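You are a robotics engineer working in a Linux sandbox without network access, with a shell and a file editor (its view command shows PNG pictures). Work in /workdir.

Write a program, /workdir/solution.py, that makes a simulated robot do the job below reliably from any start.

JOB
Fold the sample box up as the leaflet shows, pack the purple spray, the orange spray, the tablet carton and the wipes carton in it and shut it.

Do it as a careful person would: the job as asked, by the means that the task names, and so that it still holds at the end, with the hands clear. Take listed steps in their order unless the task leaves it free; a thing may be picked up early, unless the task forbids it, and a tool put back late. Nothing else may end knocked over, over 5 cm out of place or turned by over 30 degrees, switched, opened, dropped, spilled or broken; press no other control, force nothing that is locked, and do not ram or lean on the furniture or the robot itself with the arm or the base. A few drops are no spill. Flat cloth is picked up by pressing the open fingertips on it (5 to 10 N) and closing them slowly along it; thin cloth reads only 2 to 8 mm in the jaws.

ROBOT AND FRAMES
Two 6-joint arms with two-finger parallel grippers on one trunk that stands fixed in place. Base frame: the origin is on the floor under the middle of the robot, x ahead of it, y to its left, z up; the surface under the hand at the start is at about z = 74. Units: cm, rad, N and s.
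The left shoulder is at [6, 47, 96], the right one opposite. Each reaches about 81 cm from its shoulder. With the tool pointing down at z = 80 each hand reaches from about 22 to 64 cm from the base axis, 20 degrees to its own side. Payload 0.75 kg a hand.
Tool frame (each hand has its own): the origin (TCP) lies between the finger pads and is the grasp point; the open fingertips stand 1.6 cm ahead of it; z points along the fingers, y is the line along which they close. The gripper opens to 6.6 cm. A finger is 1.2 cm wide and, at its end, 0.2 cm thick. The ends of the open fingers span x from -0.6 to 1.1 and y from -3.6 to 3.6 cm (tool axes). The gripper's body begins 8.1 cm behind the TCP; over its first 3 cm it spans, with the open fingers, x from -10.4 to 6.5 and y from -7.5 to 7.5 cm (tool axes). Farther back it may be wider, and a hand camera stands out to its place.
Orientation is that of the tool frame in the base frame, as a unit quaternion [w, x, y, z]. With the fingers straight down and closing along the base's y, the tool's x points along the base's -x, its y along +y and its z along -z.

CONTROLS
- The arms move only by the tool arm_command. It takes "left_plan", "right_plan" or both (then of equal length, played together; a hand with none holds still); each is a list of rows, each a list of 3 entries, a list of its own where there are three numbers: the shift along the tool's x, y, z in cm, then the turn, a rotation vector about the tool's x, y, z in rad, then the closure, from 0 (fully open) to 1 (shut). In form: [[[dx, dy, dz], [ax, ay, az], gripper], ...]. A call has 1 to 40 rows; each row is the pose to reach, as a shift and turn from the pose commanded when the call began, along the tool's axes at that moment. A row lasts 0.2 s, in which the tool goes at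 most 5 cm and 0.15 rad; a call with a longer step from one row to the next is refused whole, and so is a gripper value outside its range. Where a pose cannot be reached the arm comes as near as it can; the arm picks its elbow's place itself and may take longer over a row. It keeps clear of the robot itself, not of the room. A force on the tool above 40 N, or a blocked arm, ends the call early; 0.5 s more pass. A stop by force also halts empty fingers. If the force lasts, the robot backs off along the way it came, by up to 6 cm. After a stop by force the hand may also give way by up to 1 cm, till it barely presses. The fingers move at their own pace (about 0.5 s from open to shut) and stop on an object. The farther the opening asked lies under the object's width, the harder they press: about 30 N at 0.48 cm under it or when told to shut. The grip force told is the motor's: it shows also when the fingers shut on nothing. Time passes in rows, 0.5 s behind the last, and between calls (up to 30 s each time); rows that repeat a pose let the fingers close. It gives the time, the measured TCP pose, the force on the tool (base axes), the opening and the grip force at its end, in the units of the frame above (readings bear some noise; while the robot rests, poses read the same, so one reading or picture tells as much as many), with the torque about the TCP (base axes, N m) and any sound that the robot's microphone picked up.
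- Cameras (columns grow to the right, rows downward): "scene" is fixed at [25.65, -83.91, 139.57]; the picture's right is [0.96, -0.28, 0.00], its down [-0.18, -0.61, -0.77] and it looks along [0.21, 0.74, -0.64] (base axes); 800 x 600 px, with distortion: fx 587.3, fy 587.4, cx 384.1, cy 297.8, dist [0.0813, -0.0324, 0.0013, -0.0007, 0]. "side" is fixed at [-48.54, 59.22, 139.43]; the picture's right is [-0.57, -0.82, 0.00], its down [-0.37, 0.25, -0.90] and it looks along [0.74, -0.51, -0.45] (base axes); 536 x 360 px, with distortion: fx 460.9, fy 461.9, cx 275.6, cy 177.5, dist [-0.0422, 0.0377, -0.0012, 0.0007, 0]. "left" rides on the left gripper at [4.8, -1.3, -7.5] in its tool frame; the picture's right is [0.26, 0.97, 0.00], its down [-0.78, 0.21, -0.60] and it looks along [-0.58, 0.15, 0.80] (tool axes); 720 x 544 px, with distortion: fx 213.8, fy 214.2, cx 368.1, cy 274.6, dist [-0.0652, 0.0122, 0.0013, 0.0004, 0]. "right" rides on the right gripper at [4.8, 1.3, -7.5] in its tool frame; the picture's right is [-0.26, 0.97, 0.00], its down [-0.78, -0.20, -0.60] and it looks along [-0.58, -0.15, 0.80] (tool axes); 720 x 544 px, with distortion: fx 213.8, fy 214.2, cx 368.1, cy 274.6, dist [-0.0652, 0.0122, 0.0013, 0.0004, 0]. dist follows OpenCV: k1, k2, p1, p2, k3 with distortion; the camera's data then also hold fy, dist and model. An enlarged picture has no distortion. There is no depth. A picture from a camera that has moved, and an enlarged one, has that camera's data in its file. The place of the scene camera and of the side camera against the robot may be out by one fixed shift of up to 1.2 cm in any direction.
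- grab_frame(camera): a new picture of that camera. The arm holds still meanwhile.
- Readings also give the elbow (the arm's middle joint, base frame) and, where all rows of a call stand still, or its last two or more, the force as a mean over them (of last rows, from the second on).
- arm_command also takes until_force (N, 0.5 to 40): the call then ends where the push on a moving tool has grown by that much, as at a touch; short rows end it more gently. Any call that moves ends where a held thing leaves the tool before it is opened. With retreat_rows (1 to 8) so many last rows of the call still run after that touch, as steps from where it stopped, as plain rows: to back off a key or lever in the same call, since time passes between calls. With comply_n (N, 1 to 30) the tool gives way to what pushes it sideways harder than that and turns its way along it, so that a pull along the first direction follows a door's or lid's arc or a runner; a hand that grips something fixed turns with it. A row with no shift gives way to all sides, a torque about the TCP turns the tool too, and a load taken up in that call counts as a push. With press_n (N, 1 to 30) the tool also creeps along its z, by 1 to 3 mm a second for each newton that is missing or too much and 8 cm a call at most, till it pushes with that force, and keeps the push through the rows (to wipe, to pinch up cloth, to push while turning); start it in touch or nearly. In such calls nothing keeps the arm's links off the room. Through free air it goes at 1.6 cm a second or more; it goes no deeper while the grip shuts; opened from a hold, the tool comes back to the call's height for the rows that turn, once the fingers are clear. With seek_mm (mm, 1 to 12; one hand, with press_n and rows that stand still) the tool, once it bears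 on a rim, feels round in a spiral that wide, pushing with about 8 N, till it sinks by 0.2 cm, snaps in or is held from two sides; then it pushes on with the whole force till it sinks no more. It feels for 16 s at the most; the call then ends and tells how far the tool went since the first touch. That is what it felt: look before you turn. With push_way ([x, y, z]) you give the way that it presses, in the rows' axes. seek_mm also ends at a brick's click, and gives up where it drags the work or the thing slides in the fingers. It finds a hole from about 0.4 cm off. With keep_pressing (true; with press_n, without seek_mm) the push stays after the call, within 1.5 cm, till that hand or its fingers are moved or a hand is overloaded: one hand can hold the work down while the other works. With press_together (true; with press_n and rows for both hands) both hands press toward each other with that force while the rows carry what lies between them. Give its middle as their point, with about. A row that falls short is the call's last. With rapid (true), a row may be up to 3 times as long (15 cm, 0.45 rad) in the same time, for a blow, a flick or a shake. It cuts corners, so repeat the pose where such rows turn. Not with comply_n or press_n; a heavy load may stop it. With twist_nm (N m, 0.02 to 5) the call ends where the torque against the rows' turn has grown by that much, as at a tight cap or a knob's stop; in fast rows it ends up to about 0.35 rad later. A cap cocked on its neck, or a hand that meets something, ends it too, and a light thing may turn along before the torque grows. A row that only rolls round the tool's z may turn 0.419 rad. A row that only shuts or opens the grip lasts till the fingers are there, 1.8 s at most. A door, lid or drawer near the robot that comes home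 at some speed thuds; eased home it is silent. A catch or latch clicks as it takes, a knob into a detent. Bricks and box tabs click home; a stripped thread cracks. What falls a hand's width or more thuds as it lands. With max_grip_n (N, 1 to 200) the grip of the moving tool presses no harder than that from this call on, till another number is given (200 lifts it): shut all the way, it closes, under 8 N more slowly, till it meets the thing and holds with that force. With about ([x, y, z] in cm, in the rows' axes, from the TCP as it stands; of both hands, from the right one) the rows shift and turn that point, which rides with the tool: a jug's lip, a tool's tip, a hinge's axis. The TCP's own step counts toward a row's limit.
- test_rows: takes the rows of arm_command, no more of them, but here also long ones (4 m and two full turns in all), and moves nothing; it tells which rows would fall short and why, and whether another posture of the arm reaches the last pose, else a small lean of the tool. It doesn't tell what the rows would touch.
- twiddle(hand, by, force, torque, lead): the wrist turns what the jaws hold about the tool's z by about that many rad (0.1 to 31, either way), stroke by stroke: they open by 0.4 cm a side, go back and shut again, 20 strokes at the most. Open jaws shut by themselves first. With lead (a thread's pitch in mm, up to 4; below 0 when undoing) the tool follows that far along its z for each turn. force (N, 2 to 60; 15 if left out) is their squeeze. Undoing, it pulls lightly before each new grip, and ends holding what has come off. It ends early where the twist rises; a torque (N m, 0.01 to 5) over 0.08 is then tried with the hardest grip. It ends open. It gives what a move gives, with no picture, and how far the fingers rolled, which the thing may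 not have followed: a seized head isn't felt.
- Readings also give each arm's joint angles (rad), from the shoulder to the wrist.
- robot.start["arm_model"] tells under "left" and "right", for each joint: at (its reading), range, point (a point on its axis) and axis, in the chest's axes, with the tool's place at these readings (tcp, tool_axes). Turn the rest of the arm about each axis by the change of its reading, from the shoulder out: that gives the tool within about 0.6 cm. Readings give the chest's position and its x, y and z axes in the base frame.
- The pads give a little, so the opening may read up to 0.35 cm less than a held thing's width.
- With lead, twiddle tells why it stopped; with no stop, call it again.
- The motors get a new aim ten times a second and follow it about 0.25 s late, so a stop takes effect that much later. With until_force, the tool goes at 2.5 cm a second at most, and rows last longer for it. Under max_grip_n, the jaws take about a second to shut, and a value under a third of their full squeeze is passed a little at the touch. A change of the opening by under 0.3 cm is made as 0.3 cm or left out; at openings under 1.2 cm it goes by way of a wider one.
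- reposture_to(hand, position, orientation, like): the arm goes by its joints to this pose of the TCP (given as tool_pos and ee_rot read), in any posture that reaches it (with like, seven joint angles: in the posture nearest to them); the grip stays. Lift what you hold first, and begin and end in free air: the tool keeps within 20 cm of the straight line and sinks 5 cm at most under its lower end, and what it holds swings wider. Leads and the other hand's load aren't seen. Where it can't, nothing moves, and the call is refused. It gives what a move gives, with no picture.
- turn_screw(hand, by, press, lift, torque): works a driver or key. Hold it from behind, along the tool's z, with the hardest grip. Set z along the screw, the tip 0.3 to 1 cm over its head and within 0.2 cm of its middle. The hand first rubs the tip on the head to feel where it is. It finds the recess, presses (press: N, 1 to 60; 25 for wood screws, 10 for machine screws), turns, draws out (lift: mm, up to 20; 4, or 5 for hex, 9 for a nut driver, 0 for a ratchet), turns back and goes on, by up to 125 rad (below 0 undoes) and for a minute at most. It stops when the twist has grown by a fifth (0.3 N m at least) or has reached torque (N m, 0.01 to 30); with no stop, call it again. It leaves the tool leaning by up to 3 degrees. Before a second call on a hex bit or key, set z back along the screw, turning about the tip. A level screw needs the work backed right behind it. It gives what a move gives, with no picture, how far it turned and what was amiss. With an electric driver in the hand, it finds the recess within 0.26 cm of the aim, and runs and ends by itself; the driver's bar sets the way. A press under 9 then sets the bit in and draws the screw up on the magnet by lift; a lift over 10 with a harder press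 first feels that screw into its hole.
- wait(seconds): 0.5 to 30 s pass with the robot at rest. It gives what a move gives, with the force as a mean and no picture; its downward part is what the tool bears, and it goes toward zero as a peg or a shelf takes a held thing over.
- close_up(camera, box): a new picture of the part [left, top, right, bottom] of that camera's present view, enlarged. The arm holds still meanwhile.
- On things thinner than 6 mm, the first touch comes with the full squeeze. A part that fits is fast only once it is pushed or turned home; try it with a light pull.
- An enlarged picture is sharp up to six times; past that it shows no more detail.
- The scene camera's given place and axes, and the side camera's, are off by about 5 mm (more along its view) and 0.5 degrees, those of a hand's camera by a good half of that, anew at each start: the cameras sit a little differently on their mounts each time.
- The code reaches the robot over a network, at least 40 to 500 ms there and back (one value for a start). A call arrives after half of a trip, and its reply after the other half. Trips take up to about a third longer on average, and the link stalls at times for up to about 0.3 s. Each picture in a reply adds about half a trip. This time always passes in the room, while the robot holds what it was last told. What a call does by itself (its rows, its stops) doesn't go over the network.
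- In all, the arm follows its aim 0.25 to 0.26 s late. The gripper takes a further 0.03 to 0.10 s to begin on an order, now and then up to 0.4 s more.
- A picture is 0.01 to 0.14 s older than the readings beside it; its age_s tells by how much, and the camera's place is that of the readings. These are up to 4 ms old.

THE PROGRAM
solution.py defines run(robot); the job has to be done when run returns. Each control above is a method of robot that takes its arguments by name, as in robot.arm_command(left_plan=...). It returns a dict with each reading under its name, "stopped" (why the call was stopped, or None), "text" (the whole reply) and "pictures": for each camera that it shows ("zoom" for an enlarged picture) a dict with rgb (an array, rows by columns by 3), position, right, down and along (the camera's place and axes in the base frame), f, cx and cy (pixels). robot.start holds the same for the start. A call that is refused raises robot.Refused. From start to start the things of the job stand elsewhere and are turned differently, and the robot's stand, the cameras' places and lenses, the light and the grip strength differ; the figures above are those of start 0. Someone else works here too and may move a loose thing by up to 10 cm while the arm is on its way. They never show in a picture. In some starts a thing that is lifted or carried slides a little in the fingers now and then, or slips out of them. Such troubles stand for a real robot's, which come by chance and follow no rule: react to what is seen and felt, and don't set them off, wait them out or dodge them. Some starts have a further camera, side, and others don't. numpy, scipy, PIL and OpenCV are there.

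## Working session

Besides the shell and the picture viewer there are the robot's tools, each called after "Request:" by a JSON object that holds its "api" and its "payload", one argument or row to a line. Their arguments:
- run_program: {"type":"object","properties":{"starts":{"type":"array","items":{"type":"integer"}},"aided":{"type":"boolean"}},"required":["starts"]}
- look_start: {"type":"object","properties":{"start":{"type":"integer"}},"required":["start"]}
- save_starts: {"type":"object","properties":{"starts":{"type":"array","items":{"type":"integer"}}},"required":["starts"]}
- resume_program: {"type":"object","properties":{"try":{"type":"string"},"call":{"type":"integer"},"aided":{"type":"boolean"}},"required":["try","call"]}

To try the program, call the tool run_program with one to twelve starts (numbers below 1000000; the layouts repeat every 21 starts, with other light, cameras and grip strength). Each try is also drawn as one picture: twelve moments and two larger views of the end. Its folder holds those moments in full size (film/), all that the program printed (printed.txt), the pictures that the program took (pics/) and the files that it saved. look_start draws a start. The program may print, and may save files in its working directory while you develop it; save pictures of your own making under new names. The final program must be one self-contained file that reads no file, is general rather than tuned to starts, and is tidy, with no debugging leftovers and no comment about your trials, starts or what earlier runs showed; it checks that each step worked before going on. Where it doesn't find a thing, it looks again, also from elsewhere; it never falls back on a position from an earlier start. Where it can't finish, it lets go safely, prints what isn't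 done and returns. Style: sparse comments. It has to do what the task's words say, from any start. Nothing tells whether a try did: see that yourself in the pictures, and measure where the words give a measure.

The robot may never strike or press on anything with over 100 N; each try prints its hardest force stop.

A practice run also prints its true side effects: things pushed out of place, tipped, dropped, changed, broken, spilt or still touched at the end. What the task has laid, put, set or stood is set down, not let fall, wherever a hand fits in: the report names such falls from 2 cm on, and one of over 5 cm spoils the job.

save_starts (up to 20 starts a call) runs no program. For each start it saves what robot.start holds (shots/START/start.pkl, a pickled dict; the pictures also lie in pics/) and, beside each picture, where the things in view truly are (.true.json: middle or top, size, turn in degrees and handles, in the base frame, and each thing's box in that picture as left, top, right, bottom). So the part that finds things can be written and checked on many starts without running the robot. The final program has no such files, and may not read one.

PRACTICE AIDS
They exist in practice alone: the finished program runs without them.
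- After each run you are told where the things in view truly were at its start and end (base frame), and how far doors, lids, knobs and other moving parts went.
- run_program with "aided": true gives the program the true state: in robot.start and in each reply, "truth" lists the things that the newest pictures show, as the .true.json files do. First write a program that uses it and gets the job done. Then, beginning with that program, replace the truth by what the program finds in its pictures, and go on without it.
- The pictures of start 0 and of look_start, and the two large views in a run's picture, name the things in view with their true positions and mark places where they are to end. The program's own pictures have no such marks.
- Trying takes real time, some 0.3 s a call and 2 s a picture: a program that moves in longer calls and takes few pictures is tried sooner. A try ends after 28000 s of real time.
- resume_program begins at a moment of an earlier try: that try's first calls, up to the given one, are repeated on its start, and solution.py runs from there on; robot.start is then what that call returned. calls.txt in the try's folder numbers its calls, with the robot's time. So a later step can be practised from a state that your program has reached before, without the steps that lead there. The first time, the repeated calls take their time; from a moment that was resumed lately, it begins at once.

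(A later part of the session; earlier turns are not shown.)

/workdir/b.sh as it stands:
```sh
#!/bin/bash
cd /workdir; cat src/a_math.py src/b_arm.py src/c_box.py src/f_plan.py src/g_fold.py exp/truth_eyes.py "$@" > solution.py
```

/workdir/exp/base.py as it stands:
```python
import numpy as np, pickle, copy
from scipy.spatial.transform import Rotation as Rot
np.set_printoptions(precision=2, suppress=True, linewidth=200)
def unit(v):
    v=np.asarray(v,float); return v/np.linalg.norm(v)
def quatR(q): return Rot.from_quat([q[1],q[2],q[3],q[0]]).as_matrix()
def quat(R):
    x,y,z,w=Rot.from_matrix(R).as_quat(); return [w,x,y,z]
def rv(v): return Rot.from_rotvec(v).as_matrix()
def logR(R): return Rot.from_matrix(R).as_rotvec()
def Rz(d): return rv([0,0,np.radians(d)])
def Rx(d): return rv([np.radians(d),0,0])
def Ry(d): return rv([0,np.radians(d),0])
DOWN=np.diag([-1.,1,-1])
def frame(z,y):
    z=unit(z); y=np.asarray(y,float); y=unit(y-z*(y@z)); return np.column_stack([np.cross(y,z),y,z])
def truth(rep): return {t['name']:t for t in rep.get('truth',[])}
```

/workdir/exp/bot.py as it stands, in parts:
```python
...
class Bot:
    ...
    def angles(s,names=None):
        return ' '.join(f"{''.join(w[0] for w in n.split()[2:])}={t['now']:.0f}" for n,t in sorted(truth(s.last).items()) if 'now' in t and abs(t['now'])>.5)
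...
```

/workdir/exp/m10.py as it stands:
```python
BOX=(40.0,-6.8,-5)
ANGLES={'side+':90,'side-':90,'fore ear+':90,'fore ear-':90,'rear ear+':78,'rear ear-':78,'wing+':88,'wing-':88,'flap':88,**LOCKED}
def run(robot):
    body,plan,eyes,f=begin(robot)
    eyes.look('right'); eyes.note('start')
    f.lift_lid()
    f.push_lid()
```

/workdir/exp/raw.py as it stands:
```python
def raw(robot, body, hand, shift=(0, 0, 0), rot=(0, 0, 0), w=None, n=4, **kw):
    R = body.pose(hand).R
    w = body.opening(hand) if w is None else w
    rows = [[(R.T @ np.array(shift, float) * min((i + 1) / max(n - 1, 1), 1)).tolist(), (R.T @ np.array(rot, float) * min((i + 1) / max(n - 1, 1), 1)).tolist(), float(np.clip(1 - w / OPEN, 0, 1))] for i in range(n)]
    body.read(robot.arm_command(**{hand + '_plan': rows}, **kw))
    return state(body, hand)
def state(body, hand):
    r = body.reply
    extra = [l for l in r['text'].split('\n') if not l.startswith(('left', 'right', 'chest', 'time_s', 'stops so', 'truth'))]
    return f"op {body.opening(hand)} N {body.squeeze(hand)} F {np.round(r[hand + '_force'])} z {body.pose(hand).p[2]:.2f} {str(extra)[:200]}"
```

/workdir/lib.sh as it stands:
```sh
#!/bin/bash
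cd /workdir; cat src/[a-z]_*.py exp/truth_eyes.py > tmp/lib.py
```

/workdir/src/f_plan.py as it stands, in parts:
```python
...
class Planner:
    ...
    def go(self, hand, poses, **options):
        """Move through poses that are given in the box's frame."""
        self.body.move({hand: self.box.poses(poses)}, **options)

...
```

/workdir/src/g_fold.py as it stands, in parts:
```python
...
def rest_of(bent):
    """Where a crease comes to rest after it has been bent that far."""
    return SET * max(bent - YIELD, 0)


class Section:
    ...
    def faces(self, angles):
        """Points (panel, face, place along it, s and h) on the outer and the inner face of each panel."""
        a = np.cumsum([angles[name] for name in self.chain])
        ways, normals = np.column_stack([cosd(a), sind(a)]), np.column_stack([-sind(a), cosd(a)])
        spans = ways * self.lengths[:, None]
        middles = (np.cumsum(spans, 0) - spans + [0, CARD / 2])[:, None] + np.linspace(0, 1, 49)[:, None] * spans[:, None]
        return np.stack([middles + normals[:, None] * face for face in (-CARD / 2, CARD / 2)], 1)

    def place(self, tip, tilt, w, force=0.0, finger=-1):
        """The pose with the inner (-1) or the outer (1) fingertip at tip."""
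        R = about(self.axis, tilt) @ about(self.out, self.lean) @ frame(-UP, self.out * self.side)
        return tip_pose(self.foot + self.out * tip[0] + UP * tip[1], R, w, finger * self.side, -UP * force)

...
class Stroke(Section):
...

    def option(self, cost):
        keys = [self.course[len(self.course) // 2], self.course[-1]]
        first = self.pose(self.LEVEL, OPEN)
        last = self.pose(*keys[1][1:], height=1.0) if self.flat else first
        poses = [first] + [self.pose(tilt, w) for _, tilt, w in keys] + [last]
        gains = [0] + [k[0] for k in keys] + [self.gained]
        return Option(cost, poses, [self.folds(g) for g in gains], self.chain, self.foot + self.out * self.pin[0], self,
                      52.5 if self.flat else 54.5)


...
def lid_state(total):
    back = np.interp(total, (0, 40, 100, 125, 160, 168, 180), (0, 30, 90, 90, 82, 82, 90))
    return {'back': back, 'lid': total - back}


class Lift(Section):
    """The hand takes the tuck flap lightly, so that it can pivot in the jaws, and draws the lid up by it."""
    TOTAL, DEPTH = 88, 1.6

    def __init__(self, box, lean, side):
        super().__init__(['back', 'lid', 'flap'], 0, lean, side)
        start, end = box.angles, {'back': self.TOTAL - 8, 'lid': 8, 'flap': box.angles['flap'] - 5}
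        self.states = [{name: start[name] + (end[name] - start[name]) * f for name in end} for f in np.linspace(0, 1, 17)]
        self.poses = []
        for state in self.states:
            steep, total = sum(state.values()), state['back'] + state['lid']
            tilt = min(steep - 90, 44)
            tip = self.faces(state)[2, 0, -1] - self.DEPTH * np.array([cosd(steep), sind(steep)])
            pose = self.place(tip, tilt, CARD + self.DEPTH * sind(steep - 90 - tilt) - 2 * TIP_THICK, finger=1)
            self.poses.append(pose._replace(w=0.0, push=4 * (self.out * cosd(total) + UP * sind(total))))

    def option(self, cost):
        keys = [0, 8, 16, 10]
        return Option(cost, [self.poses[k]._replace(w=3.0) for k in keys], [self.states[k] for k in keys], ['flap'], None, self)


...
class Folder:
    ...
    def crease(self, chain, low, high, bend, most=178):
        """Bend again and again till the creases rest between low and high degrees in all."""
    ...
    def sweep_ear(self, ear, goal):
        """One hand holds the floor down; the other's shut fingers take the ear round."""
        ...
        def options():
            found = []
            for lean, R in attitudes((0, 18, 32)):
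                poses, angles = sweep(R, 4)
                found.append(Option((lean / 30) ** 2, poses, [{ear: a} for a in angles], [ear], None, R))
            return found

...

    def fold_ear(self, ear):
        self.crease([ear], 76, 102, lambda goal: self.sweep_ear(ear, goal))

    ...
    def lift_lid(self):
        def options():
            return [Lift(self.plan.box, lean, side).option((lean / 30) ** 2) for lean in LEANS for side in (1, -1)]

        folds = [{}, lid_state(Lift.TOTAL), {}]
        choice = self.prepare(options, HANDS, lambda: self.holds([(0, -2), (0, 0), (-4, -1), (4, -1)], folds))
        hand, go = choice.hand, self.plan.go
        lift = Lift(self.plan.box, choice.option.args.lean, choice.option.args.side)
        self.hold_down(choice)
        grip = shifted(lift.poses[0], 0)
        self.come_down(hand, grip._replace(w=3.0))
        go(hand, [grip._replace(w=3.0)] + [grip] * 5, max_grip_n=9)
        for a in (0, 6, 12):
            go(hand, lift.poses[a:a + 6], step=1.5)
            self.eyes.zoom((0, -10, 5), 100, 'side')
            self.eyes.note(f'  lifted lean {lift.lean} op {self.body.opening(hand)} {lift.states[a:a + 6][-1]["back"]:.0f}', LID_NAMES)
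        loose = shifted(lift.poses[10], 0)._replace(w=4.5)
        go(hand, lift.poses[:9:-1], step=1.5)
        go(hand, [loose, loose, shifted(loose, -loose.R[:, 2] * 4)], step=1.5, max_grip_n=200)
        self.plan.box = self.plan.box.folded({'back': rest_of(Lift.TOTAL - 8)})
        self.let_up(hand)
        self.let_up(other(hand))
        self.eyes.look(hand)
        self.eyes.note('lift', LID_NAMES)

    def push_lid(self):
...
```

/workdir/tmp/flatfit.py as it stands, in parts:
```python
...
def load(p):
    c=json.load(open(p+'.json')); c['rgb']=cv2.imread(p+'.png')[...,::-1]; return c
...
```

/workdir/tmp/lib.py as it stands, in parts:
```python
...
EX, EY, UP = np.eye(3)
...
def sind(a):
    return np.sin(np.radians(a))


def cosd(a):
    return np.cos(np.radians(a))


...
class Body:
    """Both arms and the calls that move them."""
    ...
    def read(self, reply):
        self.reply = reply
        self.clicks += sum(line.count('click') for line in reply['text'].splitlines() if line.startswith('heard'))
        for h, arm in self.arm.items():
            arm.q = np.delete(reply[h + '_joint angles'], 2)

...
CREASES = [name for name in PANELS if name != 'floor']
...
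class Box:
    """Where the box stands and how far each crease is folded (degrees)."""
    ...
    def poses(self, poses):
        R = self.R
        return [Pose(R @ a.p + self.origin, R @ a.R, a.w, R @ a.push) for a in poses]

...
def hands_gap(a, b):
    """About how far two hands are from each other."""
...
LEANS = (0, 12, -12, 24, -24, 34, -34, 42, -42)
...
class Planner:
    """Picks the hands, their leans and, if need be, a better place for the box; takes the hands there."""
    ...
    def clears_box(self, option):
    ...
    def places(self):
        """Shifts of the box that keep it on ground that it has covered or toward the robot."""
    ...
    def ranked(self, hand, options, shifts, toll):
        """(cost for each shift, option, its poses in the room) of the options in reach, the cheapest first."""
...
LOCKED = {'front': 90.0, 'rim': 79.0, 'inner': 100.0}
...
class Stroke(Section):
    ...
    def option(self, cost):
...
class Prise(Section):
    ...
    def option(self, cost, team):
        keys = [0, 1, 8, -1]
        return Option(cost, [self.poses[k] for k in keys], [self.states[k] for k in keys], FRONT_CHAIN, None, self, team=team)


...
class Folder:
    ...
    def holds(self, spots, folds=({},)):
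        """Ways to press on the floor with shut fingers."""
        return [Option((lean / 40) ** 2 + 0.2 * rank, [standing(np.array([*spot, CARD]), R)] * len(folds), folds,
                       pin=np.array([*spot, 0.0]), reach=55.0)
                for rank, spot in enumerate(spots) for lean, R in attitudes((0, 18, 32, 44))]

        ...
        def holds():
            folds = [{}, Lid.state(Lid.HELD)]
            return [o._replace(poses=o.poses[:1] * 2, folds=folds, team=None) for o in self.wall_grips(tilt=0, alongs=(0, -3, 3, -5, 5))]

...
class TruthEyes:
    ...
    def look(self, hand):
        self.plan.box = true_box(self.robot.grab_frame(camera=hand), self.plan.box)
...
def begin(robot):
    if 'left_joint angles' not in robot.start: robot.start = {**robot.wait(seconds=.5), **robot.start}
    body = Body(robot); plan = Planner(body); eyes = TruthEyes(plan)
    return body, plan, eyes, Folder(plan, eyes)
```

Request:
{"api": "resume_program", "payload": {
  "try": "048_start9",
  "call": 622,
  "aided": true
}}

```text
start 9: the program crashed; ended at 809 s after 1 calls; force stops 0; side effects: none; picture: runs/050_start9/film.png
truly, at the start (base frame, cm): sample box middle [38.3, -8.9, 74.1], turned 176.0 degrees; purple spray middle [27.6, 26.2, 76.1], turned -92.0 degrees; sample box inside top [38.3, -9.1, 74.3], turned 176.0 degrees; orange spray middle [27.4, 19.8, 76.1], turned -92.0 degrees; tablet carton middle [50.3, 14.1, 75.1], turned 4.0 degrees; wipes carton middle [51.7, 25.2, 75.0], turned 37.0 degrees; bottle rest middle [27.4, 23.0, 74.6], turned -92.0 degrees; sample box right side middle [26.3, -8.1, 74.1], turned to 0.0 degrees (shut 90.0, open 0.0); sample box right front ear middle [27.0, 2.6, 74.1], turned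 to -0.0 degrees (shut 90.0, open 0.0); sample box inner wall middle [39.4, 7.0, 74.1], turned to 0.0 degrees (shut 90.0, open 0.0); sample box right back ear middle [25.6, -18.6, 74.1], turned to 0.0 degrees (shut 90.0, open 0.0); sample box front wall middle [39.0, 1.6, 74.1], turned to -0.0 degrees (shut 90.0, open 0.0); sample box wall top middle [39.2, 4.4, 74.1], turned to -0.0 degrees (shut 90.0, open 0.0); sample box back wall middle [37.6, -19.5, 74.1], turned to -0.0 degrees (shut 90.0, open 0.0); sample box left side middle [50.3, -9.7, 74.1], turned to 0.0 degrees (shut 90.0, open 0.0); sample box right lid wing middle [25.9, -29.1, 74.1], turned to 0.0 degrees (shut 90.0, open 0.0)
truly, at the end (base frame, cm): sample box middle [40.0, -6.8, 74.2], turned 175.0 degrees; purple spray middle [27.6, 26.2, 76.1], turned -92.0 degrees; sample box inside top [40.0, -7.0, 74.3], turned 175.0 degrees; orange spray middle [27.4, 19.8, 76.1], turned -92.0 degrees; tablet carton middle [50.3, 14.1, 75.1], turned 4.0 degrees; wipes carton middle [51.7, 25.2, 75.0], turned 37.0 degrees; sample box lid flap middle [37.5, -34.9, 76.1], turned to 92.5 degrees (shut 90.0, open 0.0); sample box lid middle [38.1, -27.3, 74.1], turned to 0.0 degrees (shut 90.0, open 0.0); sample box right lid wing middle [28.8, -26.8, 76.0], turned to 86.4 degrees (shut 90.0, open 0.0); sample box left lid wing middle [47.3, -28.5, 76.0], turned to 87.9 degrees (shut 90.0, open 0.0); sample box back wall middle [39.0, -17.3, 74.1], turned to -0.0 degrees (shut 90.0, open 0.0); sample box right back ear middle [32.3, -14.5, 76.5], turned to 78.5 degrees (shut 90.0, open 0.0); sample box left back ear middle [46.2, -15.8, 76.6], turned to 77.9 degrees (shut 90.0, open 0.0); bottle rest middle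 [27.4, 23.0, 74.6], turned -92.0 degrees; folded teal t-shirt middle [42.2, -61.8, 74.9], turned -91.0 degrees; folded teal t-shirt middle [42.7, -62.0, 76.9], turned -89.0 degrees
truly, parts that move: sample box right side turns from 90 (shut) to 0 (open) degrees: 0 at the start, 0 to 0 on the way, 0 at the end; sample box right front ear turns from 90 (shut) to 0 (open) degrees: -0 at the start, -0 to -0 on the way, -0 at the end; sample box inner wall turns from 90 (shut) to 0 (open) degrees: 0 at the start, 0 to 0 on the way, 0 at the end; sample box right back ear turns from 90 (shut) to 0 (open) degrees: 0 at the start, 0 to 78.5 on the way, 78.5 at the end; sample box front wall turns from 90 (shut) to 0 (open) degrees: -0 at the start, -0 to -0 on the way, -0 at the end; sample box wall top turns from 90 (shut) to 0 (open) degrees: -0 at the start, -0 to -0 on the way, -0 at the end; sample box back wall turns from 90 (shut) to 0 (open) degrees: -0 at the start, -0 to -0 on the way, -0 at the end; sample box left side turns from 90 (shut) to 0 (open) degrees: 0 at the start, 0 to 0 on the way, 0 at the end
start | (40.0,-6.8,-5) front=90 rim=79 inner=100 flap=92 side+=90 side-=90 fore ear+=90 fore ear-=90 rear ear+=78 rear ear-=78 wing+=88 wing-=86
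Traceback (most recent call last):
  File "solution.py", line 1188, in run
    f.lift_lid()
    ~~~~~~~~~~^^
  File "solution.py", line 1084, in lift_lid
    choice = self.prepare(options, HANDS, lambda: self.holds([(0, -2), (0, 0), (-4, -1), (4, -1)], folds))
  File "solution.py", line 830, in prepare
    choice = self.plan.choose(make_options(), hands, make_holds())
  File "solution.py", line 573, in choose
    raise Trouble('no hand can get there')
<run_path>.Trouble: no hand can get there
```

```bash
cd /workdir && ./lib.sh && cat > tmp/t2.py <<'E'
exec(open('/workdir/tmp/lib.py').read())
import pickle
class Rb:
    start=pickle.load(open('/workdir/shots/9/start.pkl','rb'))
body=Body(Rb); plan=Planner(body); f=Folder(plan,None)
plan.home=Box(38.3,-8.9,-4); plan.table_edge=22
A={n:90. for n in CREASES}; A.update(LOCKED); A.update(back=0.,lid=0.,flap=92.5); A['rear ear+']=A['rear ear-']=78.
plan.box=Box(40,-6.8,-5,A)
opts=[Lift(plan.box,lean,side).option((lean/30)**2) for lean in LEANS for side in (1,-1)]
sh=plan.places()
for c,o,pl in plan.ranked('right',opts,sh,0): print(o.args.lean,o.args.side,plan.clears_box(o),round(c[0],1),round(c.min(),1),sh[c.argmin()],np.isfinite(c).sum())
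H=f.holds([(0, -2), (0, 0), (-4, -1), (4, -1)], [{}, lid_state(Lift.TOTAL), {}])
r=plan.ranked('left',H,sh,0); ok=[(c,o,pl) for c,o,pl in r if plan.clears_box(o)]; print(len(H),len(r),len(ok))
for c,o,pl in plan.ranked('right',opts,sh,0):
    if plan.clears_box(o): print(o.args.lean,o.args.side,[round(max(min(hands_gap(a,b) for b in h[:2]) for _,_,h in ok[:150]),1) for a in pl])
E
python3 tmp/t2.py
```

```text
0 -1 True inf 0.0 [-6. -8.  0.] 33
0 1 True inf 0.0 [-6. -8.  0.] 35
-12 -1 True inf 0.3 [-12.  -8.   0.] 15
-12 1 True inf 0.3 [-12.  -8.   0.] 15
34 -1 True 2.5 1.4 [-7.5  0.   0. ] 32
-24 -1 True inf 1.4 [-12.  -8.   0.] 3
-24 1 True inf 1.4 [-12.  -8.   0.] 3
12 -1 True inf 1.7 [ 1.5 -8.   0. ] 18
12 1 True inf 1.7 [ 1.5 -8.   0. ] 15
42 1 True 2.0 2.0 [-1.5  0.   0. ] 46
42 -1 True 2.0 2.0 [-1.5  0.   0. ] 58
34 1 True 2.4 2.1 [-1.5  0.   0. ] 13
24 -1 True inf 2.6 [-9.  2.  0.] 4
800 418 96
0 -1 [np.float64(21.2), np.float64(20.4), np.float64(6.0), np.float64(2.0), np.float64(5.1), np.float64(5.1)]
0 1 [np.float64(21.2), np.float64(20.4), np.float64(6.0), np.float64(2.0), np.float64(5.1), np.float64(5.1)]
-12 -1 [np.float64(21.2), np.float64(20.3), np.float64(6.0), np.float64(1.8), np.float64(5.1), np.float64(5.1)]
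-12 1 [np.float64(21.2), np.float64(20.3), np.float64(6.0), np.float64(1.8), np.float64(5.1), np.float64(5.1)]
34 -1 [np.float64(20.9), np.float64(20.1), np.float64(6.2), np.float64(1.8), np.float64(5.1), np.float64(5.1)]
-24 -1 [np.float64(21.1), np.float64(20.2), np.float64(6.0), np.float64(1.8), np.float64(5.1), np.float64(5.1)]
-24 1 [np.float64(21.1), np.float64(20.2), np.float64(6.0), np.float64(1.8), np.float64(5.1), np.float64(5.1)]
12 -1 [np.float64(21.2), np.float64(20.3), np.float64(6.0), np.float64(1.8), np.float64(5.1), np.float64(5.1)]
12 1 [np.float64(21.2), np.float64(20.3), np.float64(6.0), np.float64(1.8), np.float64(5.1), np.float64(5.1)]
42 1 [np.float64(20.8), np.float64(19.9), np.float64(8.9), np.float64(2.7), np.float64(6.2), np.float64(6.2)]
42 -1 [np.float64(20.8), np.float64(20.0), np.float64(8.4), np.float64(2.4), np.float64(5.5), np.float64(5.5)]
34 1 [np.float64(20.9), np.float64(20.1), np.float64(7.1), np.float64(2.1), np.float64(5.1), np.float64(5.1)]
24 -1 [np.float64(21.1), np.float64(20.2), np.float64(6.0), np.float64(1.8), np.float64(5.1), np.float64(5.1)]
```

```bash
cd /workdir && sed -i 's/TOTAL, DEPTH = 88, 1.6/TOTAL, DEPTH = 78, 1.6/; s/tilt = min(steep - 90, 44)/tilt = min(steep - 90, 30)/' src/g_fold.py && ./lib.sh && python3 tmp/t2.py | head -8; sed -i "s/'flap':88/'flap':92.5/" exp/m10.py; ./b.sh exp/raw.py exp/m10.py; python3 mock.py 9 2>&1 | tail -15 | cut -c1-100 | head -3
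```

```text
0 1 True 1.3 0.0 [-6. -2.  0.] 83
0 -1 True 1.5 0.0 [-6. -2.  0.] 81
-12 1 True inf 0.2 [-12.  -4.   0.] 64
-12 -1 True inf 0.2 [-12.  -8.   0.] 62
12 -1 True 1.0 0.5 [ 6. -8.  0.] 63
12 1 True 1.0 0.5 [ 7.5 -8.   0. ] 51
-24 -1 True inf 0.6 [-12.  -8.   0.] 48
-24 1 True inf 0.7 [-12.  -2.   0.] 48
  lifted lean 12 op 0.0 70 | (40.0,-6.8,-5) back=0 lid=0 flap=92 rear ear+=78 rear ear-=78 wing+=88 
lift | (40.0,-6.8,-5) back=34 lid=0 flap=92 rear ear+=78 rear ear-=78 wing+=88 wing-=88
  held 54 -34 -50 | (34.0,-14.8,-5) back=34 lid=0 flap=92 rear ear+=78 rear ear-=78 wing+=88 wing-=8
```

Request:
{"api": "resume_program", "payload": {
  "try": "048_start9",
  "call": 622,
  "aided": true
}}

```text
start 9: the program ran to its end; ended at 907 s after 110 calls; force stops 0; side effects: none; picture: runs/051_start9/film.png
truly, at the start (base frame, cm): sample box middle [38.3, -8.9, 74.1], turned 176.0 degrees; purple spray middle [27.6, 26.2, 76.1], turned -92.0 degrees; sample box inside top [38.3, -9.1, 74.3], turned 176.0 degrees; orange spray middle [27.4, 19.8, 76.1], turned -92.0 degrees; tablet carton middle [50.3, 14.1, 75.1], turned 4.0 degrees; wipes carton middle [51.7, 25.2, 75.0], turned 37.0 degrees; bottle rest middle [27.4, 23.0, 74.6], turned -92.0 degrees; sample box right side middle [26.3, -8.1, 74.1], turned to 0.0 degrees (shut 90.0, open 0.0); sample box right front ear middle [27.0, 2.6, 74.1], turned to -0.0 degrees (shut 90.0, open 0.0); sample box inner wall middle [39.4, 7.0, 74.1], turned to 0.0 degrees (shut 90.0, open 0.0); sample box right back ear middle [25.6, -18.6, 74.1], turned to 0.0 degrees (shut 90.0, open 0.0); sample box front wall middle [39.0, 1.6, 74.1], turned to -0.0 degrees (shut 90.0, open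 0.0); sample box wall top middle [39.2, 4.4, 74.1], turned to -0.0 degrees (shut 90.0, open 0.0); sample box back wall middle [37.6, -19.5, 74.1], turned to -0.0 degrees (shut 90.0, open 0.0); sample box left side middle [50.3, -9.7, 74.1], turned to 0.0 degrees (shut 90.0, open 0.0); sample box right lid wing middle [25.9, -29.1, 74.1], turned to 0.0 degrees (shut 90.0, open 0.0)
truly, at the end (base frame, cm): sample box middle [39.9, -6.7, 74.1], turned 175.0 degrees; purple spray middle [27.6, 26.2, 76.1], turned -92.0 degrees; sample box inside top [39.8, -6.9, 74.3], turned 175.0 degrees; orange spray middle [27.4, 19.8, 76.1], turned -92.0 degrees; tablet carton middle [50.3, 14.1, 75.1], turned 4.0 degrees; wipes carton middle [51.7, 25.2, 75.0], turned 37.0 degrees; sample box wall top middle [40.5, 1.1, 79.0], turned to 79.4 degrees (shut 90.0, open 0.0); sample box inner wall middle [40.5, 0.7, 76.7], turned to 99.6 degrees (shut 90.0, open 0.0); sample box front wall middle [40.5, 1.4, 76.6], turned to 89.5 degrees (shut 90.0, open 0.0); sample box left front ear middle [47.3, 0.5, 76.6], turned to 89.9 degrees (shut 90.0, open 0.0); sample box right front ear middle [33.7, 1.7, 76.6], turned to 89.9 degrees (shut 90.0, open 0.0); sample box left side middle [49.5, -7.5, 76.6], turned to 88.6 degrees (shut 90.0, open 0.0); sample box right side middle [30.2, -5.9, 76.6], turned to 88.6 degrees (shut 90.0, open 0.0); sample box left back ear middle [46.2, -15.6, 76.6], turned to 78.3 degrees (shut 90.0, open 0.0); sample box right back ear middle [32.1, -14.4, 76.6], turned to 78.9 degrees (shut 90.0, open 0.0); sample box back wall middle [39.0, -17.2, 74.6], turned to 11.5 degrees (shut 90.0, open 0.0)
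truly, parts that move: sample box right side turns from 90 (shut) to 0 (open) degrees: 0 at the start, 0 to 90.1 on the way, 88.6 at the end; sample box right front ear turns from 90 (shut) to 0 (open) degrees: -0 at the start, -0 to 90.5 on the way, 89.9 at the end; sample box inner wall turns from 90 (shut) to 0 (open) degrees: 0 at the start, 0 to 99.7 on the way, 99.6 at the end; sample box right back ear turns from 90 (shut) to 0 (open) degrees: 0 at the start, 0 to 84.7 on the way, 78.9 at the end; sample box front wall turns from 90 (shut) to 0 (open) degrees: -0 at the start, -0 to 90 on the way, 89.5 at the end; sample box wall top turns from 90 (shut) to 0 (open) degrees: -0 at the start, -0 to 79.4 on the way, 79.4 at the end; sample box back wall turns from 90 (shut) to 0 (open) degrees: -0 at the start, -0 to 42.5 on the way, 11.5 at the end; sample box left side turns from 90 (shut) to 0 (open) degrees: 0 at the start, 0 to 89.3 on the way, 88.6 at the end
start | (40.0,-6.8,-5) front=90 rim=79 inner=100 flap=92 side+=90 side-=90 fore ear+=90 fore ear-=90 rear ear+=78 rear ear-=78 wing+=88 wing-=86
  lifted lean 12 op 0.22 22 | (39.9,-6.8,-5) back=15 lid=12 flap=86 rear ear+=78 rear ear-=79 wing+=88 wing-=86
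  lifted lean 12 op 0.22 48 | (39.9,-6.8,-5) back=23 lid=40 flap=58 rear ear+=78 rear ear-=80 wing+=88 wing-=86
  lifted lean 12 op 0.22 70 | (39.9,-6.8,-5) back=42 lid=49 flap=30 rear ear+=78 rear ear-=85 wing+=88 wing-=86
lift | (39.9,-6.7,-5) back=34 lid=19 flap=67 rear ear+=78 rear ear-=79 wing+=88 wing-=86
  held 50 12 -50 | (39.9,-6.7,-5) back=20 lid=35 flap=67 rear ear+=78 rear ear-=85 wing+=88 wing-=86
  held 74 12 -50 | (39.9,-6.7,-5) back=20 lid=60 flap=67 rear ear+=78 rear ear-=85 wing+=88 wing-=86
  held 97 12 -50 | (39.9,-6.7,-5) back=20 lid=84 flap=67 rear ear+=78 rear ear-=85 wing+=88 wing-=86
  held 121 12 -50 | (39.9,-6.7,-5) back=12 lid=35 flap=67 rear ear+=78 rear ear-=79 wing+=88 wing-=86
  held 145 12 -50 | (39.9,-6.7,-5) back=12 lid=35 flap=67 rear ear+=78 rear ear-=79 wing+=88 wing-=86
  152 F [-13. -14.   1.] 0 | (39.9,-6.7,-5) back=12 lid=35 flap=67 rear ear+=78 rear ear-=79 wing+=88 wing-=86
  160 F [-11. -16.   0.] 0 | (39.9,-6.7,-5) back=12 lid=35 flap=67 rear ear+=78 rear ear-=79 wing+=88 wing-=86
  168 F [-12. -16.   1.] 0 | (39.9,-6.7,-5) back=12 lid=35 flap=67 rear ear+=78 rear ear-=79 wing+=88 wing-=86
  176 F [-12. -17.   2.] 0 | (39.9,-6.7,-5) back=12 lid=35 flap=67 rear ear+=78 rear ear-=79 wing+=88 wing-=86
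  180 F [-13. -17.   1.] 0 | (39.9,-6.7,-5) back=12 lid=35 flap=67 rear ear+=78 rear ear-=79 wing+=88 wing-=86
  pressed 0 | (39.9,-6.7,-5) back=12 lid=35 flap=67 rear ear+=78 rear ear-=79 wing+=88 wing-=86
lid | (39.9,-6.7,-5) back=12 lid=90 flap=67 rear ear+=78 rear ear-=79 wing+=88 wing-=86
```

```bash
cd /workdir
python3 - <<'E'
p='src/g_fold.py'; s=open(p).read()
a=s.index("class Lift(Section):"); b=s.index("    def option(self, cost):\n        keys = [0, 8, 16, 10]")
s=s[:a]+'''class Lift(Section):
    """The hand takes the tuck flap and draws the lid up by it."""
    TOTAL = 54

    def __init__(self, box, lean, side):
        super().__init__(['back', 'lid', 'flap'], 0, lean, side)
        start, end = box.angles, {'back': self.TOTAL - 5, 'lid': 5, 'flap': box.angles['flap']}
        self.states = [{name: start[name] + (end[name] - start[name]) * f for name in end} for f in np.linspace(0, 1, 17)]
        self.poses = []
        for state in self.states:
            total = state['back'] + state['lid']
            pose = self.place(self.faces(state)[2, :, 28].mean(0), total + state['flap'] - 98, 0.0, finger=0)
            self.poses.append(pose._replace(push=4 * (self.out * cosd(total) + UP * sind(total))))

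'''+s[b:]
s=s.replace("go(hand, [grip._replace(w=3.0)] + [grip] * 5, max_grip_n=9)","go(hand, [grip._replace(w=3.0)] + [grip] * 5, max_grip_n=15)")
s=s.replace("rest_of(Lift.TOTAL - 8)","rest_of(Lift.TOTAL - 5)")
s=s.replace("""    def fold_ear(self, ear):
        self.crease([ear], 76, 102, lambda goal: self.sweep_ear(ear, goal))""","""    def fold_ear(self, ear, low=76, high=102):
        self.crease([ear], low, high, lambda goal: self.sweep_ear(ear, goal))""")
open(p,'w').write(s)
E
cat > exp/m10.py <<'E'
BOX=(40.0,-6.8,-5)
ANGLES={'side+':90,'side-':90,'fore ear+':90,'fore ear-':90,'rear ear+':78,'rear ear-':78,'wing+':88,'wing-':88,'flap':92.5,**LOCKED}
def run(robot):
    body,plan,eyes,f=begin(robot)
    eyes.look('right')
    for m in '+-': f.fold_ear('rear ear'+m,88,114)
    f.lift_lid()
    f.push_lid()
E
./b.sh exp/raw.py exp/m10.py; python3 mock.py 9 2>&1 | cut -c1-100 | head -8
```

```text
Traceback (most recent call last):
  File "/workdir/mock.py", line 36, in <module>
    runpy.run_path('/workdir/solution.py')['run'](m); print('mock ok',m.t,m.calls)
    ~~~~~~~~~~~~~~~~~~~~~~~~~~~~~~~~~~~~~~~~~~~~~^^^
  File "/workdir/solution.py", line 1186, in run
    for m in '+-': f.fold_ear('rear ear'+m,88,114)
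                   ~~~~~~~~~~^^^^^^^^^^^^^^^^^^^^^
  File "/workdir/solution.py", line 998, in fold_ear
```

Request:
{"api": "resume_program", "payload": {
  "try": "048_start9",
  "call": 622,
  "aided": true
}}

```text
start 9: the program crashed; ended at 809 s after 1 calls; force stops 0; side effects: none; picture: runs/052_start9/film.png
truly, at the start (base frame, cm): sample box middle [38.3, -8.9, 74.1], turned 176.0 degrees; purple spray middle [27.6, 26.2, 76.1], turned -92.0 degrees; sample box inside top [38.3, -9.1, 74.3], turned 176.0 degrees; orange spray middle [27.4, 19.8, 76.1], turned -92.0 degrees; tablet carton middle [50.3, 14.1, 75.1], turned 4.0 degrees; wipes carton middle [51.7, 25.2, 75.0], turned 37.0 degrees; bottle rest middle [27.4, 23.0, 74.6], turned -92.0 degrees; sample box right side middle [26.3, -8.1, 74.1], turned to 0.0 degrees (shut 90.0, open 0.0); sample box right front ear middle [27.0, 2.6, 74.1], turned to -0.0 degrees (shut 90.0, open 0.0); sample box inner wall middle [39.4, 7.0, 74.1], turned to 0.0 degrees (shut 90.0, open 0.0); sample box right back ear middle [25.6, -18.6, 74.1], turned to 0.0 degrees (shut 90.0, open 0.0); sample box front wall middle [39.0, 1.6, 74.1], turned to -0.0 degrees (shut 90.0, open 0.0); sample box wall top middle [39.2, 4.4, 74.1], turned to -0.0 degrees (shut 90.0, open 0.0); sample box back wall middle [37.6, -19.5, 74.1], turned to -0.0 degrees (shut 90.0, open 0.0); sample box left side middle [50.3, -9.7, 74.1], turned to 0.0 degrees (shut 90.0, open 0.0); sample box right lid wing middle [25.9, -29.1, 74.1], turned to 0.0 degrees (shut 90.0, open 0.0)
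truly, at the end (base frame, cm): sample box middle [40.0, -6.8, 74.2], turned 175.0 degrees; purple spray middle [27.6, 26.2, 76.1], turned -92.0 degrees; sample box inside top [40.0, -7.0, 74.3], turned 175.0 degrees; orange spray middle [27.4, 19.8, 76.1], turned -92.0 degrees; tablet carton middle [50.3, 14.1, 75.1], turned 4.0 degrees; wipes carton middle [51.7, 25.2, 75.0], turned 37.0 degrees; sample box lid flap middle [37.5, -34.9, 76.1], turned to 92.5 degrees (shut 90.0, open 0.0); sample box lid middle [38.1, -27.3, 74.1], turned to 0.0 degrees (shut 90.0, open 0.0); sample box right lid wing middle [28.8, -26.8, 76.0], turned to 86.4 degrees (shut 90.0, open 0.0); sample box left lid wing middle [47.3, -28.5, 76.0], turned to 87.9 degrees (shut 90.0, open 0.0); sample box back wall middle [39.0, -17.3, 74.1], turned to -0.0 degrees (shut 90.0, open 0.0); sample box right back ear middle [32.3, -14.5, 76.5], turned to 78.5 degrees (shut 90.0, open 0.0); sample box left back ear middle [46.2, -15.8, 76.6], turned to 77.9 degrees (shut 90.0, open 0.0); bottle rest middle [27.4, 23.0, 74.6], turned -92.0 degrees; folded teal t-shirt middle [42.2, -61.8, 74.9], turned -91.0 degrees; folded teal t-shirt middle [42.7, -62.0, 76.9], turned -89.0 degrees
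truly, parts that move: sample box right side turns from 90 (shut) to 0 (open) degrees: 0 at the start, 0 to 0 on the way, 0 at the end; sample box right front ear turns from 90 (shut) to 0 (open) degrees: -0 at the start, -0 to -0 on the way, -0 at the end; sample box inner wall turns from 90 (shut) to 0 (open) degrees: 0 at the start, 0 to 0 on the way, 0 at the end; sample box right back ear turns from 90 (shut) to 0 (open) degrees: 0 at the start, 0 to 78.5 on the way, 78.5 at the end; sample box front wall turns from 90 (shut) to 0 (open) degrees: -0 at the start, -0 to -0 on the way, -0 at the end; sample box wall top turns from 90 (shut) to 0 (open) degrees: -0 at the start, -0 to -0 on the way, -0 at the end; sample box back wall turns from 90 (shut) to 0 (open) degrees: -0 at the start, -0 to -0 on the way, -0 at the end; sample box left side turns from 90 (shut) to 0 (open) degrees: 0 at the start, 0 to 0 on the way, 0 at the end
Traceback (most recent call last):
  File "solution.py", line 1186, in run
    for m in '+-': f.fold_ear('rear ear'+m,88,114)
                   ~~~~~~~~~~^^^^^^^^^^^^^^^^^^^^^
  File "solution.py", line 998, in fold_ear
    self.crease([ear], low, high, lambda goal: self.sweep_ear(ear, goal))
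    ~~~~~~~~~~~^^^^^^^^^^^^^^^^^^^^^^^^^^^^^^^^^^^^^^^^^^^^^^^^^^^^^^^^^^
  File "solution.py", line 959, in crease
    if (self.attempt(bend, min(goal, most)) or 0) > min(goal, most) - 3:
        ~~~~~~~~~~~~^^^^^^^^^^^^^^^^^^^^^^^
  File "solution.py", line 848, in attempt
    return action(*args)
  File "solution.py", line 998, in <lambda>
    self.crease([ear], low, high, lambda goal: self.sweep_ear(ear, goal))
                                               ~~~~~~~~~~~~~~^^^^^^^^^^^
  File "solution.py", line 983, in sweep_ear
    choice = self.prepare(options, HANDS, lambda: self.holds(spots))
  File "solution.py", line 828, in prepare
    choice = self.plan.choose(make_options(), hands, make_holds())
  File "solution.py", line 573, in choose
    raise Trouble('no hand can get there')
<run_path>.Trouble: no hand can get there
```

```bash
cd /workdir && sed -i 's/\[{ear: a} for a in angles\], \[ear\], None, R))/[{ear: a} for a in angles], [ear, PANELS[ear].parent], None, R))/' src/g_fold.py && ./b.sh exp/raw.py exp/m10.py; python3 mock.py 9 2>&1 | cut -c1-100 | head -8;  python3 mock.py 9 2>&1 | tail -1
```

```text
right ear plan 178 bent (78, 90) | (40.0,-6.8,-5) side+=90 rear ear+=101
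right ear plan 178 bent (78, 90) | (35.5,1.2,-5) side-=90 rear ear-=101
  lifted lean 34 op 0.0 15 | (35.5,1.2,-5) back=0 lid=0 flap=92 rear ear+=101 rear ear-=101 wing+=88
  lifted lean 34 op 0.0 34 | (35.5,1.2,-5) back=0 lid=0 flap=92 rear ear+=101 rear ear-=101 wing+=88
  lifted lean 34 op 0.0 49 | (35.5,1.2,-5) back=0 lid=0 flap=92 rear ear+=101 rear ear-=101 wing+=88
lift | (35.5,1.2,-5) back=21 lid=0 flap=92 rear ear+=101 rear ear-=101 wing+=88 wing-=88
  held 45 -24 -50 | (31.0,-6.8,-5) back=21 lid=0 flap=92 rear ear+=101 rear ear-=101 wing+=88 wing-=
  held 73 -24 -50 | (31.0,-6.8,-5) back=21 lid=0 flap=92 rear ear+=101 rear ear-=101 wing+=88 wing-=
mock ok 247.00000000000003 89
```

Request:
{"api": "resume_program", "payload": {
  "try": "048_start9",
  "call": 622,
  "aided": true
}}

```text
start 9: the program crashed; ended at 1014 s after 162 calls; force stops 1, the hardest at 40 N; side effects: sample box roll is still touched; picture: runs/053_start9/film.png
truly, at the start (base frame, cm): sample box middle [38.3, -8.9, 74.1], turned 176.0 degrees; purple spray middle [27.6, 26.2, 76.1], turned -92.0 degrees; sample box inside top [38.3, -9.1, 74.3], turned 176.0 degrees; orange spray middle [27.4, 19.8, 76.1], turned -92.0 degrees; tablet carton middle [50.3, 14.1, 75.1], turned 4.0 degrees; wipes carton middle [51.7, 25.2, 75.0], turned 37.0 degrees; bottle rest middle [27.4, 23.0, 74.6], turned -92.0 degrees; sample box right side middle [26.3, -8.1, 74.1], turned to 0.0 degrees (shut 90.0, open 0.0); sample box right front ear middle [27.0, 2.6, 74.1], turned to -0.0 degrees (shut 90.0, open 0.0); sample box inner wall middle [39.4, 7.0, 74.1], turned to 0.0 degrees (shut 90.0, open 0.0); sample box right back ear middle [25.6, -18.6, 74.1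], turned to 0.0 degrees (shut 90.0, open 0.0); sample box front wall middle [39.0, 1.6, 74.1], turned to -0.0 degrees (shut 90.0, open 0.0); sample box wall top middle [39.2, 4.4, 74.1], turned to -0.0 degrees (shut 90.0, open 0.0); sample box back wall middle [37.6, -19.5, 74.1], turned to -0.0 degrees (shut 90.0, open 0.0); sample box left side middle [50.3, -9.7, 74.1], turned to 0.0 degrees (shut 90.0, open 0.0); sample box right lid wing middle [25.9, -29.1, 74.1], turned to 0.0 degrees (shut 90.0, open 0.0)
truly, at the end (base frame, cm): sample box middle [29.0, -4.1, 74.1], turned -179.0 degrees; purple spray middle [27.6, 26.2, 76.1], turned -92.0 degrees; sample box inside top [29.0, -4.3, 74.3], turned -179.0 degrees; orange spray middle [27.4, 19.8, 76.1], turned -92.0 degrees; tablet carton middle [50.3, 14.1, 75.1], turned 4.0 degrees; wipes carton middle [51.7, 25.2, 75.0], turned 37.0 degrees; sample box wall top middle [28.8, 3.7, 79.0], turned to 82.9 degrees (shut 90.0, open 0.0); sample box lid flap middle [29.4, -31.8, 79.9], turned to 85.2 degrees (shut 90.0, open 0.0); sample box front wall middle [28.8, 4.1, 76.6], turned to 89.5 degrees (shut 90.0, open 0.0); sample box inner wall middle [28.8, 3.3, 76.7], turned to 96.2 degrees (shut 90.0, open 0.0); sample box lid middle [29.3, -24.5, 76.6], turned to -1.6 degrees (shut 90.0, open 0.0); sample box left side middle [38.7, -4.0, 76.6], turned to 88.9 degrees (shut 90.0, open 0.0); sample box right front ear middle [22.1, 3.6, 76.5], turned to 89.6 degrees (shut 90.0, open 0.0); sample box left lid wing middle [38.6, -24.3, 78.4], turned to 87.8 degrees (shut 90.0, open 0.0); sample box right lid wing middle [20.0, -24.6, 78.4], turned to 86.3 degrees (shut 90.0, open 0.0); sample box right side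 middle [19.3, -4.3, 76.6], turned to 90.1 degrees (shut 90.0, open 0.0)
truly, parts that move: sample box right side turns from 90 (shut) to 0 (open) degrees: 0 at the start, 0 to 90.1 on the way, 90.1 at the end; sample box right front ear turns from 90 (shut) to 0 (open) degrees: -0 at the start, -0 to 90 on the way, 89.6 at the end; sample box inner wall turns from 90 (shut) to 0 (open) degrees: 0 at the start, 0 to 99.7 on the way, 96.2 at the end; sample box right back ear turns from 90 (shut) to 0 (open) degrees: 0 at the start, 0 to 169.2 on the way, 89 at the end; sample box front wall turns from 90 (shut) to 0 (open) degrees: -0 at the start, -0 to 90.5 on the way, 89.5 at the end; sample box wall top turns from 90 (shut) to 0 (open) degrees: -0 at the start, -0 to 82.9 on the way, 82.9 at the end; sample box back wall turns from 90 (shut) to 0 (open) degrees: -0 at the start, -0 to 44.6 on the way, 12.1 at the end; sample box left side turns from 90 (shut) to 0 (open) degrees: 0 at the start, 0 to 89.3 on the way, 88.9 at the end
right ear plan 178 bent (172, 89) | (39.9,-6.7,-5) side+=89 rear ear+=90
right ear plan 178 bent (169, 90) | (36.6,0.6,-3) side-=90 rear ear-=89
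  lifted lean 12 op 0.22 15 | (36.6,0.6,-3) back=0 lid=8 flap=84 rear ear+=90 rear ear-=89 wing+=88 wing-=86
  lifted lean 12 op 0.22 34 | (36.6,0.6,-3) back=0 lid=14 flap=82 rear ear+=90 rear ear-=89 wing+=88 wing-=86
  lifted lean 12 op 0.22 49 | (36.6,0.6,-3) back=44 lid=13 flap=81 rear ear+=90 rear ear-=89 wing+=88 wing-=86
lift | (36.5,0.6,-3) back=21 lid=-2 flap=85 rear ear+=90 rear ear-=89 wing+=88 wing-=86
Traceback (most recent call last):
  File "solution.py", line 1188, in run
    f.push_lid()
    ~~~~~~~~~~^^
  File "solution.py", line 1119, in push_lid
    go(hand, [push.poses[k] for k in part], step=1.5)
    ~~^^^^^^^^^^^^^^^^^^^^^^^^^^^^^^^^^^^^^^^^^^^^^^^
  File "solution.py", line 578, in go
    self.body.move({hand: self.box.poses(poses)}, **options)
    ~~~~~~~~~~~~~~^^^^^^^^^^^^^^^^^^^^^^^^^^^^^^^^^^^^^^^^^^
  File "solution.py", line 231, in move
    self.send({h: aims[h][:n] for h in ways}, options)
    ~~~~~~~~~^^^^^^^^^^^^^^^^^^^^^^^^^^^^^^^^^^^^^^^^^
  File "solution.py", line 254, in send
    raise Stopped(f"a move was stopped: {self.reply['stopped']}")
<run_path>.Stopped: a move was stopped: stopped in row 3 (right hand): the force on the tool passed its limit at 40 N (the readings are from after the stop); the commanded pose is now the measured one
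```

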